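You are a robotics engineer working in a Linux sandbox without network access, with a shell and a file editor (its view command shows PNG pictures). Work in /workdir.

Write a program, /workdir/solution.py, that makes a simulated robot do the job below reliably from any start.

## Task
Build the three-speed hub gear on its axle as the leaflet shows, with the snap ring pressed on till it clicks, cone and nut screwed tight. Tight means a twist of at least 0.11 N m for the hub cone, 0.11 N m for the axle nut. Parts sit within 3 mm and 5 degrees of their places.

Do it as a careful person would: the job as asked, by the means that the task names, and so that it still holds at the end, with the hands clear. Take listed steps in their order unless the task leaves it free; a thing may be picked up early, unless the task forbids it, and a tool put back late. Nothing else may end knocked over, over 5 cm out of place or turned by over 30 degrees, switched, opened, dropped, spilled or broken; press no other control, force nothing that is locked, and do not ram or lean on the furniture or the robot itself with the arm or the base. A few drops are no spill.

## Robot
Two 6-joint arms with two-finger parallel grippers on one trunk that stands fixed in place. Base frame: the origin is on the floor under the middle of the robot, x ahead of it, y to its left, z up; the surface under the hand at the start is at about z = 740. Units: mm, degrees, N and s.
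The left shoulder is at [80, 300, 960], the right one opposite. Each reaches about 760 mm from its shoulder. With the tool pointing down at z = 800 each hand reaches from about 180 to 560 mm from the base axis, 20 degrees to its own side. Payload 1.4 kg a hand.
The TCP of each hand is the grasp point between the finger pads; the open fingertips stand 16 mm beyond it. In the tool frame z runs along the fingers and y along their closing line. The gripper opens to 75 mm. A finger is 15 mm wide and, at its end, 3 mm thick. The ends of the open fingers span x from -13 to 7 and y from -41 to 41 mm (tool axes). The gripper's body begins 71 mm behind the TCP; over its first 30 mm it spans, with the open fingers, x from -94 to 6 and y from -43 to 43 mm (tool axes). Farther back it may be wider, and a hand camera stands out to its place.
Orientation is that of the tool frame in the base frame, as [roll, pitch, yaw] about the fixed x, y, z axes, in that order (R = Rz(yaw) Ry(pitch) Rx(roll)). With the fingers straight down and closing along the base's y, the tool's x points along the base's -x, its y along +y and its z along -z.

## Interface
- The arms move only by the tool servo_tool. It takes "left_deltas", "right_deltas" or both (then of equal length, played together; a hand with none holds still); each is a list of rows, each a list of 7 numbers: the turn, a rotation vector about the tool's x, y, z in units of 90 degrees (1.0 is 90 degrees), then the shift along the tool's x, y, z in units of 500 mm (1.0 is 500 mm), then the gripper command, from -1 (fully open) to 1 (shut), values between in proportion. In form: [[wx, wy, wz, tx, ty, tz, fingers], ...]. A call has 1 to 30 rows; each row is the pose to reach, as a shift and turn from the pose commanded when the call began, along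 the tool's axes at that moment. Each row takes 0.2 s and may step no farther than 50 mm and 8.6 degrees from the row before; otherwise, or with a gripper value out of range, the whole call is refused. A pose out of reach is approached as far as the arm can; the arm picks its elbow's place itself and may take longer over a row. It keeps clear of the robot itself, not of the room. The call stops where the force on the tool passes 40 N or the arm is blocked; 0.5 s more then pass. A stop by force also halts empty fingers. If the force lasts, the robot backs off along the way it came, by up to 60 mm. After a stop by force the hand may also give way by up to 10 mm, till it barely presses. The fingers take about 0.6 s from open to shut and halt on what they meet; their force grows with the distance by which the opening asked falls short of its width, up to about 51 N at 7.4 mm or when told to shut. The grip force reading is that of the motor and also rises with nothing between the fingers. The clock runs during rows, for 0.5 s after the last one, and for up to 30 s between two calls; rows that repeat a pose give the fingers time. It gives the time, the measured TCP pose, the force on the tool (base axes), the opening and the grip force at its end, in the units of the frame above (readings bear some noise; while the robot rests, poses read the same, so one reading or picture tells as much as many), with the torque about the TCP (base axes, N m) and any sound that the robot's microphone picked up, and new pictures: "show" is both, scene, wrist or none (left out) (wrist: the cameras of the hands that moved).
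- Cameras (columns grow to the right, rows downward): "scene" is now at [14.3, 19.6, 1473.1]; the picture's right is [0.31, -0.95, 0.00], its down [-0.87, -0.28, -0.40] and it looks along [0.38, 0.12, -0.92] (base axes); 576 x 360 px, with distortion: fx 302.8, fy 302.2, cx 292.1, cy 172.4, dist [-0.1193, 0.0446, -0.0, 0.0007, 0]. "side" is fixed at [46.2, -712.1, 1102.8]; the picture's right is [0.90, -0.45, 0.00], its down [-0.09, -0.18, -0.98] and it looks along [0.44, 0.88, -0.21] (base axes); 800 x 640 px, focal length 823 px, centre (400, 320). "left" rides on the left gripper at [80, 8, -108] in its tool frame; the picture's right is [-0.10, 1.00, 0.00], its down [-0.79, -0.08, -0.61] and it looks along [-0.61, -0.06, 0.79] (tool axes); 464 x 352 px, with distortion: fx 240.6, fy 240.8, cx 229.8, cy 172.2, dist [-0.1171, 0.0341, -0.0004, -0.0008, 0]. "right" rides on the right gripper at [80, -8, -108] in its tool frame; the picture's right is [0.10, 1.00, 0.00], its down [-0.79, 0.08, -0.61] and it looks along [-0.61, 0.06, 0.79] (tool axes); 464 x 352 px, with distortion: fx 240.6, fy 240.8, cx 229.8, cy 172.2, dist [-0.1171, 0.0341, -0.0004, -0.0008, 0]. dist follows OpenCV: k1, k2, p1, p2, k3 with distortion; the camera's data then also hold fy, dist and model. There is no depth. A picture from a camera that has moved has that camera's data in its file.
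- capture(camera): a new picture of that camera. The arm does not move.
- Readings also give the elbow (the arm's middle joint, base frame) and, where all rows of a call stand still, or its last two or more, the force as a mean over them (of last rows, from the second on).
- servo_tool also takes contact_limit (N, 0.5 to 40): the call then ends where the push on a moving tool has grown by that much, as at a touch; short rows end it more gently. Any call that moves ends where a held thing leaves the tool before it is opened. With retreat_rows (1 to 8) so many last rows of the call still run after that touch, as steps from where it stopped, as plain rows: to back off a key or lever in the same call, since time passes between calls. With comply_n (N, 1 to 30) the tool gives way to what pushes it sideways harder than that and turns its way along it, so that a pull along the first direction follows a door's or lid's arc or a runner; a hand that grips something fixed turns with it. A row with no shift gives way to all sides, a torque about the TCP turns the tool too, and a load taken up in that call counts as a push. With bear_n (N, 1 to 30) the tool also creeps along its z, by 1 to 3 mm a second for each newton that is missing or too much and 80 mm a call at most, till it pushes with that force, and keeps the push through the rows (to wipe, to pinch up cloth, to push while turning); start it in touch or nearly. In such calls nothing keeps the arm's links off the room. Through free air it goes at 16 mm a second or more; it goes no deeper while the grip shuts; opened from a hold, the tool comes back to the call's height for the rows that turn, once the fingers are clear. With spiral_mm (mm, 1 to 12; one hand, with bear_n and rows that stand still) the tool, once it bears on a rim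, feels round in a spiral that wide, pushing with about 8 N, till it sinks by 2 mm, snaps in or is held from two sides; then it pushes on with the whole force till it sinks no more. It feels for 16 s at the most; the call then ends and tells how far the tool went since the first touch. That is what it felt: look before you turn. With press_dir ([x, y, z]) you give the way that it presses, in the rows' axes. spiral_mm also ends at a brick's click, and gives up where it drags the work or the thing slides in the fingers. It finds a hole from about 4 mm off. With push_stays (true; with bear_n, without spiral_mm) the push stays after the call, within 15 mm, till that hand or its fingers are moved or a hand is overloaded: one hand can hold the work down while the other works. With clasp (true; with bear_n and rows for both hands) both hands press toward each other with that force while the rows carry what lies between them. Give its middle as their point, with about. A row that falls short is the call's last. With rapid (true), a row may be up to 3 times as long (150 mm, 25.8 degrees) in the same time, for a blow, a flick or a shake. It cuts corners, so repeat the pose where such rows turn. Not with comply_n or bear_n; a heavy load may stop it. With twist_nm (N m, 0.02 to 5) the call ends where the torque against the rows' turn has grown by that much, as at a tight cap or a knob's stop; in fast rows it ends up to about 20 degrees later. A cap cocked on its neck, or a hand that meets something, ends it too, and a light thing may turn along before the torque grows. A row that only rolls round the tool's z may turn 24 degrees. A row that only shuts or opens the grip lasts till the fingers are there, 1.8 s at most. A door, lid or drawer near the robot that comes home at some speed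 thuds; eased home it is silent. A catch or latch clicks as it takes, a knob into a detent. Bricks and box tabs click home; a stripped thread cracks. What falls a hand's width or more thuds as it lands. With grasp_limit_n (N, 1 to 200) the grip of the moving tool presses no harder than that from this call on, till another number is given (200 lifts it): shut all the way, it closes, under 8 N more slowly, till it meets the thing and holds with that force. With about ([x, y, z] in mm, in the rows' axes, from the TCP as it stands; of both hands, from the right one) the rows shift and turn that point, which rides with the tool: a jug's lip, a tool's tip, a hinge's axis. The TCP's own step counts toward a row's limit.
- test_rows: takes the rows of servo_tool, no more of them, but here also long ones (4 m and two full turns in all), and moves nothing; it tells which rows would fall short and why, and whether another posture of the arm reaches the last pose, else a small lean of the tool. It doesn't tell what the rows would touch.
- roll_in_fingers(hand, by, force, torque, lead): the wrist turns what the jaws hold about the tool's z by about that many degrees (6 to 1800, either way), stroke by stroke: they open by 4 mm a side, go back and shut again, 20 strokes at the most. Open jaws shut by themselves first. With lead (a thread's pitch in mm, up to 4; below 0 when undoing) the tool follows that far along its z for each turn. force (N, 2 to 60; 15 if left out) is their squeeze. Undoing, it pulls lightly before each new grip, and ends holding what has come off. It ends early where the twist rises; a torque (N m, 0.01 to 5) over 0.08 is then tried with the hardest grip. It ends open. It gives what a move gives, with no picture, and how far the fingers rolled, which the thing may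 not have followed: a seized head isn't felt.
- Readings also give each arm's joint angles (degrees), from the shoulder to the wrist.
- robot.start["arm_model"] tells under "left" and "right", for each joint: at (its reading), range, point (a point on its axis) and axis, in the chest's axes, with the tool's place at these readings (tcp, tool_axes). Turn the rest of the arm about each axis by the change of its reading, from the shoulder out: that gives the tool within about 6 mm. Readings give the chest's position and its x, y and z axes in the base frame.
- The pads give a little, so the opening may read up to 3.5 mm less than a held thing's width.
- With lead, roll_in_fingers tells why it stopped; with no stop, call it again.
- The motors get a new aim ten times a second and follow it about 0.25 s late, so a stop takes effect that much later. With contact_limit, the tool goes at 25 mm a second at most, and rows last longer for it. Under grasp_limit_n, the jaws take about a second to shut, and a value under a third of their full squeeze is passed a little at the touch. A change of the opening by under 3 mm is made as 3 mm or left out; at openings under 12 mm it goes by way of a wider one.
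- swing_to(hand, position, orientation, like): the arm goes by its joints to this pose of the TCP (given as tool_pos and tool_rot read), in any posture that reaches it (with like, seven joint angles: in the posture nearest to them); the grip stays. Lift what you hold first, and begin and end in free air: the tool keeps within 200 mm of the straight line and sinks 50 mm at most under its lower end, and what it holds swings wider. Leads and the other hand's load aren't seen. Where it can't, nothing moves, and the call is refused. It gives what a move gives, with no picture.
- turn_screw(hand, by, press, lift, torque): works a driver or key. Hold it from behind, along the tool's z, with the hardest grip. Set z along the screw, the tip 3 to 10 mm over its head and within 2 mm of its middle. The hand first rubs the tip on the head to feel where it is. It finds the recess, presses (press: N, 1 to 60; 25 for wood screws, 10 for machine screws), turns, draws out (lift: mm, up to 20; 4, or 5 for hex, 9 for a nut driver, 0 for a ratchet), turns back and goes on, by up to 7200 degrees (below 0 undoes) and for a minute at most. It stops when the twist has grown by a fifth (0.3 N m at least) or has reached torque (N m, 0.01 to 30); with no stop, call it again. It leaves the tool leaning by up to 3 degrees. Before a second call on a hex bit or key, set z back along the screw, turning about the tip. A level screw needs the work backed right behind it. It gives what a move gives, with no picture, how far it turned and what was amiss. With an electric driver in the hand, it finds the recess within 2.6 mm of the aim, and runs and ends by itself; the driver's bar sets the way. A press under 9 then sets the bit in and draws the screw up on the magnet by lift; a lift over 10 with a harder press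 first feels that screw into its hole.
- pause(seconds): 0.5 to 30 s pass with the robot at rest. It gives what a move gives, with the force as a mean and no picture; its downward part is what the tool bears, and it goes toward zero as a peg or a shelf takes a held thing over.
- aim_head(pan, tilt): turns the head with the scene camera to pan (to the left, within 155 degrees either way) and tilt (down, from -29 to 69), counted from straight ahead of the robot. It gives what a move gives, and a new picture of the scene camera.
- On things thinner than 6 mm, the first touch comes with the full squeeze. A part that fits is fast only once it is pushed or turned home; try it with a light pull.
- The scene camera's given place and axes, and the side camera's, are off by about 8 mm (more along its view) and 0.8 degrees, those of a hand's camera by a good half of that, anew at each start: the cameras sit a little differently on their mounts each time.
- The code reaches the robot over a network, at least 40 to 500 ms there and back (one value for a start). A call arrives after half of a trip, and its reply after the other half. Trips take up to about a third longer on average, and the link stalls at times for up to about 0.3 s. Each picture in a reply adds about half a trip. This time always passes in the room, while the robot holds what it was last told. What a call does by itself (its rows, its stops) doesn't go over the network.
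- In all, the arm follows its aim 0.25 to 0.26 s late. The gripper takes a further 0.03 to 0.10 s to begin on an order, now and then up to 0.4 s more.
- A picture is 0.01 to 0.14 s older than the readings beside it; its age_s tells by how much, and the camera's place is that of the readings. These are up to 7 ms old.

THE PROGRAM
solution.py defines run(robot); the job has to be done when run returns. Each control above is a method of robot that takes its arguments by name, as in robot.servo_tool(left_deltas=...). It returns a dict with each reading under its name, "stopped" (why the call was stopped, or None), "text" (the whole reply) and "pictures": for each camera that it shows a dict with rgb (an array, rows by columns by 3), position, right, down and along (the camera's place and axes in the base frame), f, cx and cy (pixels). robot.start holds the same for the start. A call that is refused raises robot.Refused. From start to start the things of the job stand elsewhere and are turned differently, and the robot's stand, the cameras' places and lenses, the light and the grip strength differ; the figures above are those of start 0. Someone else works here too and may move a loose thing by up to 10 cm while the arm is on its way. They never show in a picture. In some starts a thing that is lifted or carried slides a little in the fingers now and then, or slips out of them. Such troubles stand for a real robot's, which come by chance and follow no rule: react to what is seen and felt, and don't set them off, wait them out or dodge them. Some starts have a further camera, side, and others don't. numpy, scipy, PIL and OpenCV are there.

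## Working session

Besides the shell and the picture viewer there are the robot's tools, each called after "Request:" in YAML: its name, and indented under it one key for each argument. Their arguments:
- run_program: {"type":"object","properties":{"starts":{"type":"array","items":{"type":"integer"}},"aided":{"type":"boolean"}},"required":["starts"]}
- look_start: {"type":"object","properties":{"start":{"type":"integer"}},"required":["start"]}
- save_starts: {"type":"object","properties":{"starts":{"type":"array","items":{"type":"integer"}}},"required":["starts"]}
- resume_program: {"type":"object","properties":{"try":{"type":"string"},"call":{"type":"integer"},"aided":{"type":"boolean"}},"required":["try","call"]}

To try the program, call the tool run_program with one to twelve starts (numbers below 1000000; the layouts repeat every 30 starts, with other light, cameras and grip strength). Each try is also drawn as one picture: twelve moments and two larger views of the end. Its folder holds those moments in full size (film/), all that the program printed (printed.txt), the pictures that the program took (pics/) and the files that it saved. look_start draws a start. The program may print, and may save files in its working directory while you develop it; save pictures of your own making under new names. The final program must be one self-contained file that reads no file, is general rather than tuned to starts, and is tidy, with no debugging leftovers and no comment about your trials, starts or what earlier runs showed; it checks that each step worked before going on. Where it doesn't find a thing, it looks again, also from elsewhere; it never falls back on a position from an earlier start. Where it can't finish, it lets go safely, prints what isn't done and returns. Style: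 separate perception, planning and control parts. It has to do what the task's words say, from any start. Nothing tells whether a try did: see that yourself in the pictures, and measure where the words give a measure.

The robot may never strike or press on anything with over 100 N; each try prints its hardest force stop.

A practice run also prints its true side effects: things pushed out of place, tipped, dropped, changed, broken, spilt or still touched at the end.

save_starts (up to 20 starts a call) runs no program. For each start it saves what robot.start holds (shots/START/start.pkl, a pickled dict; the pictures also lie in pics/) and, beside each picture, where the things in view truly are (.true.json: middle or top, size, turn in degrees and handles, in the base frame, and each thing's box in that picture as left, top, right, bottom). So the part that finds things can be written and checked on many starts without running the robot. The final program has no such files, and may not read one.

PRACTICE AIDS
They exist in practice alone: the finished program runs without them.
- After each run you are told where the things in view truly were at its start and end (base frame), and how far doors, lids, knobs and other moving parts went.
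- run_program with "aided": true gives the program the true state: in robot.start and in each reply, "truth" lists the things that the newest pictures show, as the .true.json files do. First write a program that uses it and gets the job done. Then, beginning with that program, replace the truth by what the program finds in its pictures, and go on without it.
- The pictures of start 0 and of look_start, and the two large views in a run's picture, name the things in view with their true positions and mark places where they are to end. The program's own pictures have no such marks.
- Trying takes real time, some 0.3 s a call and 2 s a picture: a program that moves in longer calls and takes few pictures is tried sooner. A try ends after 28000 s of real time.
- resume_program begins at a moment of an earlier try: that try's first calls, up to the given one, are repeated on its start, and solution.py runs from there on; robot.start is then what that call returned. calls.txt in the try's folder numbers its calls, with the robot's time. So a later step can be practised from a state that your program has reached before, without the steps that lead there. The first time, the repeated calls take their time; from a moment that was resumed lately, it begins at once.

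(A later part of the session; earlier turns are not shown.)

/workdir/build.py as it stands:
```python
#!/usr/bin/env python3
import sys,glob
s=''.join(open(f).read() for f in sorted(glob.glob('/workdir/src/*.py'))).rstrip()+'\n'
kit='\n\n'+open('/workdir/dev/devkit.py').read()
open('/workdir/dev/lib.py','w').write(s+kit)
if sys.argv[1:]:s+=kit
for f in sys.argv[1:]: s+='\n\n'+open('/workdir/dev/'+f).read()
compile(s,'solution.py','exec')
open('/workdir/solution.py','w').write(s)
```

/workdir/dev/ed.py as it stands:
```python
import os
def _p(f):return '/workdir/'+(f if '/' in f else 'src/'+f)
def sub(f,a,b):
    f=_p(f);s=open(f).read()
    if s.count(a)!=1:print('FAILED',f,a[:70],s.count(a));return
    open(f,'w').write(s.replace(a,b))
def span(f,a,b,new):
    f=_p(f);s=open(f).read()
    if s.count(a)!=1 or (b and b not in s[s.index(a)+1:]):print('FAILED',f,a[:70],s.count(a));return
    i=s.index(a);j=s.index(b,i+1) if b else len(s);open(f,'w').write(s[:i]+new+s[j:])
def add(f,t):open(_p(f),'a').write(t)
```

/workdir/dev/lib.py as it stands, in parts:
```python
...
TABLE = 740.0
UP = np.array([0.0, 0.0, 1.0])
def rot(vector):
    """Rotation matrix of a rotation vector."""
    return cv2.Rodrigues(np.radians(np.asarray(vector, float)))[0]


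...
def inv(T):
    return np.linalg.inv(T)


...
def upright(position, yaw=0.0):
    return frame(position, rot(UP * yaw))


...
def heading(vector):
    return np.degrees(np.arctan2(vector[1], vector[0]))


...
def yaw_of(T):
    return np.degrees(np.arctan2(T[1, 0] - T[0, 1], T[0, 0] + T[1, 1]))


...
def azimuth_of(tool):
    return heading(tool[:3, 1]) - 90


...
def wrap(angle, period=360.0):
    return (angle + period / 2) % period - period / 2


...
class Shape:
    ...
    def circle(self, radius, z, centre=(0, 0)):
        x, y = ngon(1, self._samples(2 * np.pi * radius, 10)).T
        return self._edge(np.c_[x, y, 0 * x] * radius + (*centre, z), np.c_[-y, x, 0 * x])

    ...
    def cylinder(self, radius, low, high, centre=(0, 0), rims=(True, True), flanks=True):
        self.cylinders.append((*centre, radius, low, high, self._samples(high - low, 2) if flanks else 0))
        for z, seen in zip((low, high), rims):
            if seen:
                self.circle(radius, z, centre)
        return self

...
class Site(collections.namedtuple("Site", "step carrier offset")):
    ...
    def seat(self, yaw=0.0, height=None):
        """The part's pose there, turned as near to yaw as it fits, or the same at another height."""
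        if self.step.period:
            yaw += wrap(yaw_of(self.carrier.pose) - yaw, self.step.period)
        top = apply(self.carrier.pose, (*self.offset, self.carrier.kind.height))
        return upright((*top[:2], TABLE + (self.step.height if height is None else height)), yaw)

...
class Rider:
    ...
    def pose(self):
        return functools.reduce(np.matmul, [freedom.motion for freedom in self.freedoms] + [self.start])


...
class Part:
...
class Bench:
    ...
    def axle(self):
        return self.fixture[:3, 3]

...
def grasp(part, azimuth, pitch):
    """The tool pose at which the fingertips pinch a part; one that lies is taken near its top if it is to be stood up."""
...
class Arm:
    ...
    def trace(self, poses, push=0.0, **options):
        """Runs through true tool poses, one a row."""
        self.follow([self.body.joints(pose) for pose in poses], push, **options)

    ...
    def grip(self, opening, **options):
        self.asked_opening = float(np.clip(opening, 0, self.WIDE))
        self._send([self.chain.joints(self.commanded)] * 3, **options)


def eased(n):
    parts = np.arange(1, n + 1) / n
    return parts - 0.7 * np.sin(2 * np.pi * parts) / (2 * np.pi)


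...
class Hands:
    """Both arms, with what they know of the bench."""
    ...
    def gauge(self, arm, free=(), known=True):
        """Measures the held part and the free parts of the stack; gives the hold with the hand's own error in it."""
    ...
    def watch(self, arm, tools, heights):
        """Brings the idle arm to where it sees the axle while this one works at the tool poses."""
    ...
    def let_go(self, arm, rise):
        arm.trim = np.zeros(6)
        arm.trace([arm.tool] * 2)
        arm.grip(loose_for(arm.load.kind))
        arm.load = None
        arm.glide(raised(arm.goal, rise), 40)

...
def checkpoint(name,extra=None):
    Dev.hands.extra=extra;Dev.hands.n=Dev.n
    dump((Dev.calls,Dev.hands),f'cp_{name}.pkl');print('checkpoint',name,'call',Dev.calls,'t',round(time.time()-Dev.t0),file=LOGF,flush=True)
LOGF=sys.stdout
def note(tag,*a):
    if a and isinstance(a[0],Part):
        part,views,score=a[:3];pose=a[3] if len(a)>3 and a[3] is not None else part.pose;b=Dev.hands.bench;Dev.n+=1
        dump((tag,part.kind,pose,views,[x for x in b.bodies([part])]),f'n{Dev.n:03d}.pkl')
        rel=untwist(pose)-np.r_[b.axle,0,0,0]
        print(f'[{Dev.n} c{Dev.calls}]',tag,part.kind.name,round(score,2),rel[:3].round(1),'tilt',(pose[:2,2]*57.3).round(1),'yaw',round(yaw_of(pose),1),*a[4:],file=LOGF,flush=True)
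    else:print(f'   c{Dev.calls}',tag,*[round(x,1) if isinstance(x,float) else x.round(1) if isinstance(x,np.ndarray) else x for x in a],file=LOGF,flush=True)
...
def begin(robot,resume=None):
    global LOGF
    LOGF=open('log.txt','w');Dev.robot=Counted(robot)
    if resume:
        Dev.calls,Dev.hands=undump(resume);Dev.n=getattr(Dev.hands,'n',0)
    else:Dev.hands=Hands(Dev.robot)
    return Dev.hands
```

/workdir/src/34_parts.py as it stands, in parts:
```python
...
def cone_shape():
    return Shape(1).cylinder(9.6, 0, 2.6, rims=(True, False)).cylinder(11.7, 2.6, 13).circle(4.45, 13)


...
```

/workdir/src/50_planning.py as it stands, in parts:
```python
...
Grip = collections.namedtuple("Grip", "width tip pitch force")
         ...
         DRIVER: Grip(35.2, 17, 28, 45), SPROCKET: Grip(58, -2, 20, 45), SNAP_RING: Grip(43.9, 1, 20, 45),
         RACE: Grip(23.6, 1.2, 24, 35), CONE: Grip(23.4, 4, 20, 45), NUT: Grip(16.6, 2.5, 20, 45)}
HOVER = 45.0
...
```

View /workdir/pics/a.png

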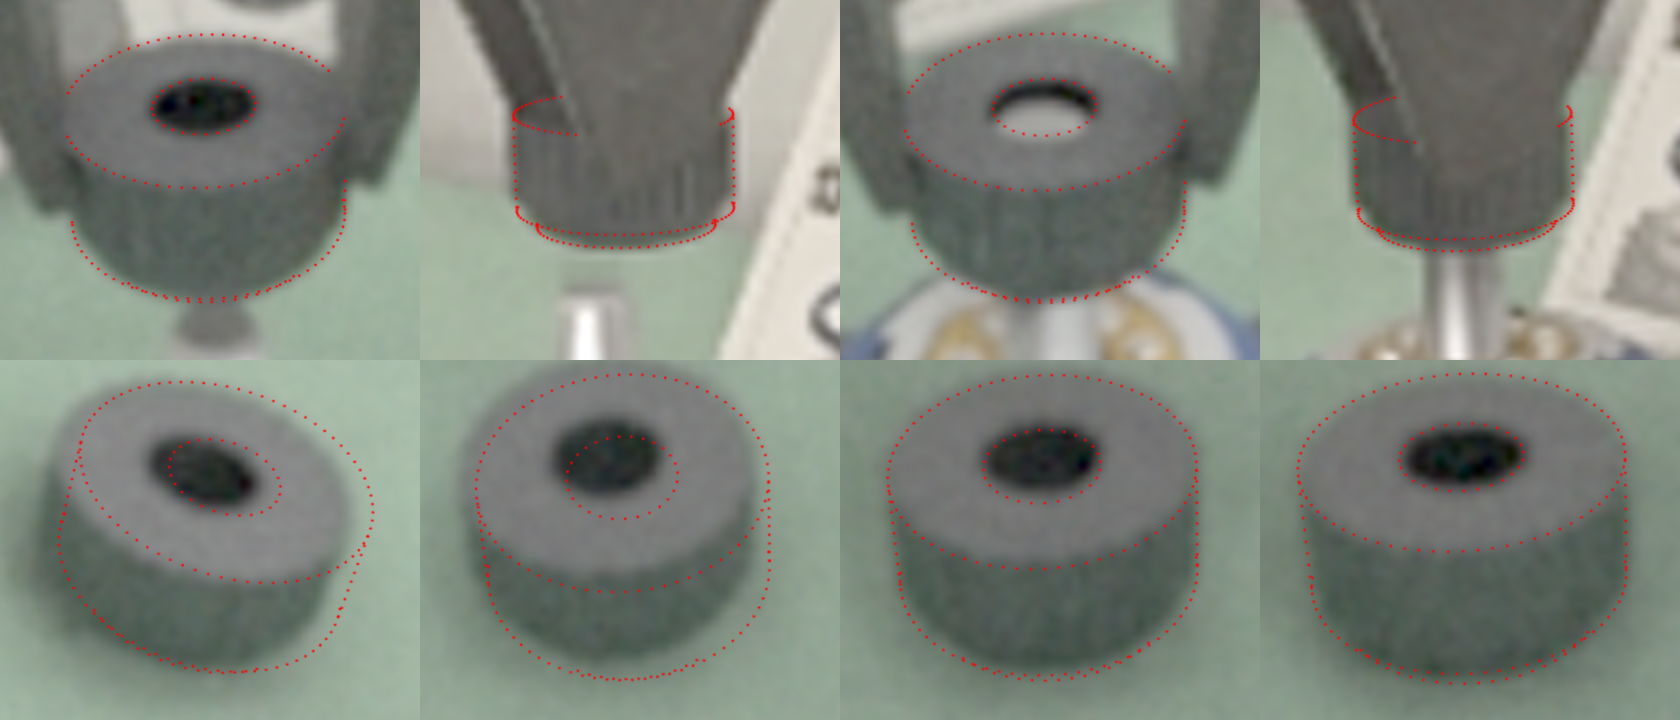

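```bash
cd /workdir/dev; cat > /tmp/e.py <<'EOF'
from ed import *
sub('34_parts.py','cylinder(9.6, 0, 2.6, rims=(True, False)).cylinder(11.7, 2.6, 13).circle(4.45, 13)','cylinder(10.1, 0, 2.2, rims=(True, False)).cylinder(12.3, 2.2, 13.7).circle(4.5, 13.7)')
sub('50_planning.py','CONE: Grip(23.4, 4, 20, 45)','CONE: Grip(24.8, 4, 20, 45)')
EOF
PYTHONPATH=. python /tmp/e.py; cat > x1.py <<'EOF'
def finish(self,arm,site,hold):
    part=arm.load
    def tool(h,hold):return site.seat(yaw_of(part.pose),h)@inv(hold)
    hold=self.gauge(arm)
    for h in np.arange(138,115,-1.5):
        arm.trace([tool(h,hold)]*2)
        note('down',h,rot(-UP*azimuth_of(arm.goal))@(arm.tool@hold-tool(h,hold)@hold)[:3,3],arm.reply[arm.side+'_wrist_force'])
        if (arm.tool@hold)[2,3]-TABLE>h+1.5 or arm.reply[arm.side+'_wrist_force'][2]>6:break
    hold=self.gauge(arm)
    checkpoint('down',(arm,site,hold))
Hands.finish=finish
def run(robot):
    h=begin(robot,'/workdir/runs/051_start0/cp_on.pkl');b=h.bench
    try:
        h.finish(*h.extra)
    except Exception:
        traceback.print_exc(file=LOGF,limit=-3)
    LOGF.flush()
EOF
cd ..; ./build.py x1.py
```

```text
(no output)
```

Request:
resume_program:
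  try: "051_start0"
  call: 1280

```text
start 0: the program ran to its end; ended at 1990 s after 16 calls; force stops 0; side effects: hub cone is still touched; picture: runs/052_start0/film.png
truly, at the start (base frame, mm): planet cage middle [369.0, 134.0, 749.0], turned -79.0 degrees; pinion pin middle [384.0, -37.0, 764.0], turned -88.0 degrees; planet pinion middle [455.0, 141.0, 745.0], turned 22.0 degrees; pinion pin middle [385.0, -77.0, 764.0], turned -88.0 degrees; planet pinion middle [498.0, 298.0, 745.0], turned 144.0 degrees; pinion pin middle [387.0, -117.0, 764.0], turned -88.0 degrees; planet pinion middle [307.0, 232.0, 745.0], turned 96.0 degrees; cage plate middle [441.0, -50.0, 762.0], turned -48.0 degrees; sliding clutch middle [444.0, 341.0, 749.0], turned 67.0 degrees; gear ring middle [308.0, 426.0, 760.0], turned -89.0 degrees; clutch spring middle [626.0, -198.0, 749.0], turned -124.0 degrees; pawl middle [251.0, -50.0, 747.0], turned -121.0 degrees; pawl middle [488.0, 14.0, 742.0], turned 155.0 degrees; ball ring middle [590.0, 136.0, 750.0], turned -142.0 degrees; sprocket driver middle [613.0, 18.0, 754.0], turned 65.0 degrees; sprocket middle [464.0, -134.0, 762.0], turned -78.0 degrees
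truly, at the end (base frame, mm): planet cage middle [458.0, 79.0, 791.0], turned 159.0 degrees; gear ring middle [459.0, 79.0, 808.0], turned 90.0 degrees; ball ring middle [459.0, 79.0, 832.0], turned -157.0 degrees; sprocket driver middle [459.0, 80.0, 846.0], turned 79.0 degrees; sprocket middle [459.0, 80.0, 849.0], turned -44.0 degrees; hub ball race middle [458.0, 80.0, 859.0], turned -66.0 degrees; snap ring middle [459.0, 80.0, 854.0], turned -58.0 degrees; hub cone middle [458.0, 80.0, 873.0], turned -80.0 degrees; axle nut middle [367.0, 323.0, 744.0], turned 162.0 degrees; hub parts board middle [449.0, -130.0, 752.0], turned -88.0 degrees; dust cap middle [363.0, -355.0, 757.0], turned -90.0 degrees; hub leaflet middle [795.0, 85.0, 873.0], turned -92.0 degrees; rubber tread middle [473.0, -396.0, 774.0], turned -96.0 degrees; pedal frame middle [368.0, -450.0, 782.0], turned -84.0 degrees; rubber tread middle [473.0, -474.0, 774.0], turned 98.0 degrees
```

```bash
cd /workdir && grep -v "closing\|File\|~~" runs/052_start0/log.txt | cut -c1-200
```

```text
[161 c1283] gauge hub cone 0.77 [  1.1   0.4 141.6] tilt [ 0.6 -0.9] yaw -15.8 | [0.59 0.77] 0.79 [ 1.8  0.4 26.4]
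   c1284 down 138.0 [0.7 0.3 0.6] [1.1, 0.0, -1.1]
   c1285 down 136.5 [ 1.8 -0.   0.8] [-5.4, 2.8, -1.4]
   c1286 down 135.0 [ 0.9  0.  -0.3] [0.3, -0.7, 0.9]
   c1287 down 133.5 [0.9 0.1 0.5] [-0.7, 1.8, 0.7]
   c1288 down 132.0 [0.8 0.1 0.5] [-0.1, 0.1, 0.8]
   c1289 down 130.5 [1.  0.1 0.7] [0.4, 1.1, 1.4]
   c1290 down 129.0 [1.  0.1 1.4] [-0.8, 0.2, 1.1]
   c1291 down 127.5 [1.2 0.1 0.5] [-0.9, 1.3, 1.2]
   c1292 down 126.0 [ 1.1 -0.1  1. ] [0.5, -0.6, 5.9]
   c1293 down 124.5 [1.  0.1 2.1] [1.1, -0.9, 7.2]
[162 c1296] gauge hub cone 0.58 [  0.9   0.2 126.6] tilt [ 0.8 -0.4] yaw -16.1 | [0.62 0.58] 0.66 [ 2.1  0.3 26.6]
checkpoint down call 1296 t 41
```

```bash
cd /workdir/dev; cat > x1.py <<'EOF'
def finish(self,arm,site,hold):
    part=arm.load;b=self.bench;ahead=heading(b.axle-arm.chain.base);R=70;p=20
    def tool(a,z):return grasp(Part(part.kind,upright((*b.axle[:2],TABLE+z))),a,p)
    self.let_go(arm,0.1);b.built.append(part)
    z=126.
    self.watch(arm,[tool(ahead+a,z) for a in(-R,-R/2,0,R/2,R)],(30,z,160))
    self.background.blockers.append(part.body)
    def arc(a,b):return a+(b-a)*eased(math.ceil(abs(b-a)/7)+2)
    for k in range(14):
        arm.trace([tool(a,z+1) for a in arc(azimuth_of(arm.goal),ahead+R)])
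        arm.trace([tool(ahead+R,z)]*2)
        if k%2==0:
            part.pose=upright((*b.axle[:2],TABLE+z))
            try:e=self.gauge(arm,[part]);z=part.pose[2,3]-TABLE;note('err',(arm.tool@e-arm.tool)[:3,3])
            except Setback:pass
        arm.grip(0,grasp_limit_n=60)
        o=[]
        for a0,a1 in((R,R/3),(R/3,-R/3),(-R/3,-R)):
            arm.trace([tool(a,z) for a in arc(ahead+a0,ahead+a1)],3)
            o+=[round(wrap(azimuth_of(arm.tool)-ahead-a1),1),arm.reply[arm.side+'_wrist_torque'][2],np.array(arm.reply[arm.side+'_wrist_force']).round(),'|']
        note('stroke',k,arm.opening,*o,(arm.tool-arm.goal)[:3,3])
        arm.trace([arm.goal]*2)
        arm.grip(36)
        if k==7:checkpoint('s8',(arm,site,hold))
Hands.finish=finish
def run(robot):
    h=begin(robot,'/workdir/runs/052_start0/cp_down.pkl');b=h.bench
    try:
        h.finish(*h.extra)
    except Exception:
        traceback.print_exc(file=LOGF,limit=-3)
    LOGF.flush()
EOF
cd ..; ./build.py x1.py
```

```text
(no output)
```

Request:
resume_program:
  try: "052_start0"
  call: 1296

```text
start 0: the program ran to its end; ended at 2243 s after 112 calls; force stops 0; side effects: hub cone is still touched; picture: runs/053_start0/film.png
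truly, at the start (base frame, mm): planet cage middle [369.0, 134.0, 749.0], turned -79.0 degrees; pinion pin middle [384.0, -37.0, 764.0], turned -88.0 degrees; planet pinion middle [455.0, 141.0, 745.0], turned 22.0 degrees; pinion pin middle [385.0, -77.0, 764.0], turned -88.0 degrees; planet pinion middle [498.0, 298.0, 745.0], turned 144.0 degrees; pinion pin middle [387.0, -117.0, 764.0], turned -88.0 degrees; planet pinion middle [307.0, 232.0, 745.0], turned 96.0 degrees; cage plate middle [441.0, -50.0, 762.0], turned -48.0 degrees; sliding clutch middle [444.0, 341.0, 749.0], turned 67.0 degrees; gear ring middle [308.0, 426.0, 760.0], turned -89.0 degrees; clutch spring middle [626.0, -198.0, 749.0], turned -124.0 degrees; pawl middle [251.0, -50.0, 747.0], turned -121.0 degrees; pawl middle [488.0, 14.0, 742.0], turned 155.0 degrees; ball ring middle [590.0, 136.0, 750.0], turned -142.0 degrees; sprocket driver middle [613.0, 18.0, 754.0], turned 65.0 degrees; sprocket middle [464.0, -134.0, 762.0], turned -78.0 degrees
truly, at the end (base frame, mm): planet cage middle [458.0, 79.0, 791.0], turned 159.0 degrees; gear ring middle [459.0, 79.0, 808.0], turned 90.0 degrees; ball ring middle [459.0, 79.0, 832.0], turned -157.0 degrees; sprocket driver middle [459.0, 80.0, 846.0], turned 79.0 degrees; sprocket middle [459.0, 80.0, 849.0], turned -44.0 degrees; hub ball race middle [458.0, 80.0, 859.0], turned -66.0 degrees; snap ring middle [459.0, 80.0, 854.0], turned -58.0 degrees; hub cone middle [458.0, 80.0, 869.0], turned -75.0 degrees; axle nut middle [367.0, 323.0, 744.0], turned 162.0 degrees; hub parts board middle [449.0, -130.0, 752.0], turned -88.0 degrees; hub leaflet middle [795.0, 85.0, 873.0], turned -92.0 degrees; rubber tread middle [473.0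, -396.0, 774.0], turned -96.0 degrees; dust cap middle [363.0, -355.0, 757.0], turned -90.0 degrees; pedal frame middle [368.0, -450.0, 782.0], turned -84.0 degrees
```

```bash
cd /workdir && grep -v "closing\|File\|~~" runs/053_start0/log.txt | cut -c1-200
```

```text
[163 c1309] gauge hub cone 0.61 [  1.1   0.2 126.6] tilt [0.6 0.1] yaw -0.0 | [0.6  0.61] 0.87 
   c1309 err [2.2 0.2 1. ]
   c1313 stroke 0 22.1 0.7 0.1 [ 0.  1. -1.] | 0.5 0.1 [-3.  1.  2.] | 0.1 0.0 [ 3. -2.  6.] | [ 1.2 -2.9 -1.7]
   c1321 stroke 1 22.1 0.5 0.1 [ 4. -2.  3.] | 0.5 0.1 [-3.  2.  2.] | 0.4 0.1 [-3.  1.  2.] | [ 1.3 -2.2 -1.1]
[164 c1328] gauge hub cone 0.57 [  0.7  -0.1 126.1] tilt [0.3 0.2] yaw -0.0 | [0.6  0.57] 0.86 
   c1328 err [2.3 0.4 0.4]
   c1332 stroke 2 22.1 0.7 0.1 [-0. -1. -0.] | 0.3 0.1 [-3.  2. -0.] | 0.2 0.1 [-4.  1.  0.] | [ 1.6 -1.9 -3.9]
   c1340 stroke 3 22.1 0.7 0.1 [ 3. -2.  1.] | 0.4 0.1 [-3.  3.  2.] | 0.1 0.0 [-4.  0.  0.] | [ 1.6 -3.  -1.1]
[165 c1347] gauge hub cone 0.53 [  0.6  -0.1 125.3] tilt [0.3 0. ] yaw 0.0 | [0.62 0.53] 0.83 
   c1347 err [1.3 0.3 0.9]
   c1351 stroke 4 22.1 0.6 0.0 [ 4. -2.  2.] | 0.5 0.1 [-3.  2.  1.] | 0.4 0.1 [-2.  1.  3.] | [ 1.4 -2.1 -0.6]
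   c1359 stroke 5 22.1 0.7 0.1 [ 3. -1.  4.] | 0.5 0.1 [-3.  1.  1.] | 0.4 0.1 [-4.  1.  1.] | [ 1.3 -2.6 -0.7]
[166 c1366] gauge hub cone 0.55 [  0.6  -0.1 124.5] tilt [0.3 0. ] yaw -0.0 | [0.61 0.55] 0.86 
   c1366 err [1.8 0.6 1.1]
   c1370 stroke 6 22.1 0.6 0.1 [-0.  0. -2.] | 0.4 0.1 [-4.  2.  3.] | 0.5 0.1 [-3.  1.  2.] | [ 1.5 -1.6 -0.3]
   c1378 stroke 7 22.1 0.6 0.1 [ 3. -2. -1.] | 0.5 0.0 [-2.  1.  3.] | 0.3 0.1 [-2.  1.  2.] | [ 1.6 -2.  -1.1]
checkpoint s8 call 1380 t 88
[167 c1385] gauge hub cone 0.54 [  0.6  -0.1 123.7] tilt [0.2 0.1] yaw 0.0 | [0.61 0.54] 0.87 
   c1385 err [2.1 0.3 0.7]
   c1389 stroke 8 22.1 0.7 0.1 [ 4. -2.  4.] | 0.7 0.1 [-3.  2.  2.] | 0.6 0.1 [-2.  2.  0.] | [ 1.1 -2.4 -0.4]
   c1397 stroke 9 22.1 0.8 0.0 [ 5. -2.  2.] | 0.5 0.1 [-2.  1.  2.] | 0.4 0.1 [-4.  1.  1.] | [ 1.3 -2.  -0.6]
[168 c1404] gauge hub cone 0.58 [  0.6  -0.3 123. ] tilt [ 0.1 -0. ] yaw -0.0 | [0.6  0.58] 0.83 
   c1404 err [2.5 0.3 1.2]
  SHORT 1408 stopped stopped in row 10 (left hand): the held thing left the tool; the commanded pose is now the measured one
Traceback (most recent call last):
<run_path>.Setback: the left arm stopped: stopped in row 10 (left hand): the held thing left the tool; the commanded pose is now the measured one
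```

```bash
cd /workdir; ls; wc -l src/*; cat dev/x1.py
```

```text
build.py
dev
pics
runs
shots
show0.py
show1.py
solution.py
src
start0
    13 src/00_head.py
   122 src/10_geometry.py
    83 src/20_kinematics.py
   125 src/30_shapes.py
    52 src/32_models.py
   103 src/34_parts.py
    45 src/36_leaflet.py
   299 src/40_vision.py
    46 src/42_colour.py
   126 src/45_calibration.py
   119 src/47_finding.py
   212 src/48_survey.py
   119 src/49_gauging.py
   275 src/50_planning.py
   164 src/60_arm.py
   338 src/70_handling.py
  2241 total
def finish(self,arm,site,hold):
    part=arm.load;b=self.bench;ahead=heading(b.axle-arm.chain.base);R=70;p=20
    def tool(a,z):return grasp(Part(part.kind,upright((*b.axle[:2],TABLE+z))),a,p)
    self.let_go(arm,0.1);b.built.append(part)
    z=126.
    self.watch(arm,[tool(ahead+a,z) for a in(-R,-R/2,0,R/2,R)],(30,z,160))
    self.background.blockers.append(part.body)
    def arc(a,b):return a+(b-a)*eased(math.ceil(abs(b-a)/7)+2)
    for k in range(14):
        arm.trace([tool(a,z+1) for a in arc(azimuth_of(arm.goal),ahead+R)])
        arm.trace([tool(ahead+R,z)]*2)
        if k%2==0:
            part.pose=upright((*b.axle[:2],TABLE+z))
            try:e=self.gauge(arm,[part]);z=part.pose[2,3]-TABLE;note('err',(arm.tool@e-arm.tool)[:3,3])
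            except Setback:pass
        arm.grip(0,grasp_limit_n=60)
        o=[]
        for a0,a1 in((R,R/3),(R/3,-R/3),(-R/3,-R)):
            arm.trace([tool(a,z) for a in arc(ahead+a0,ahead+a1)],3)
            o+=[round(wrap(azimuth_of(arm.tool)-ahead-a1),1),arm.reply[arm.side+'_wrist_torque'][2],np.array(arm.reply[arm.side+'_wrist_force']).round(),'|']
        note('stroke',k,arm.opening,*o,(arm.tool-arm.goal)[:3,3])
        arm.trace([arm.goal]*2)
        arm.grip(36)
        if k==7:checkpoint('s8',(arm,site,hold))
Hands.finish=finish
def run(robot):
    h=begin(robot,'/workdir/runs/052_start0/cp_down.pkl');b=h.bench
    try:
        h.finish(*h.extra)
    except Exception:
        traceback.print_exc(file=LOGF,limit=-3)
    LOGF.flush()
```

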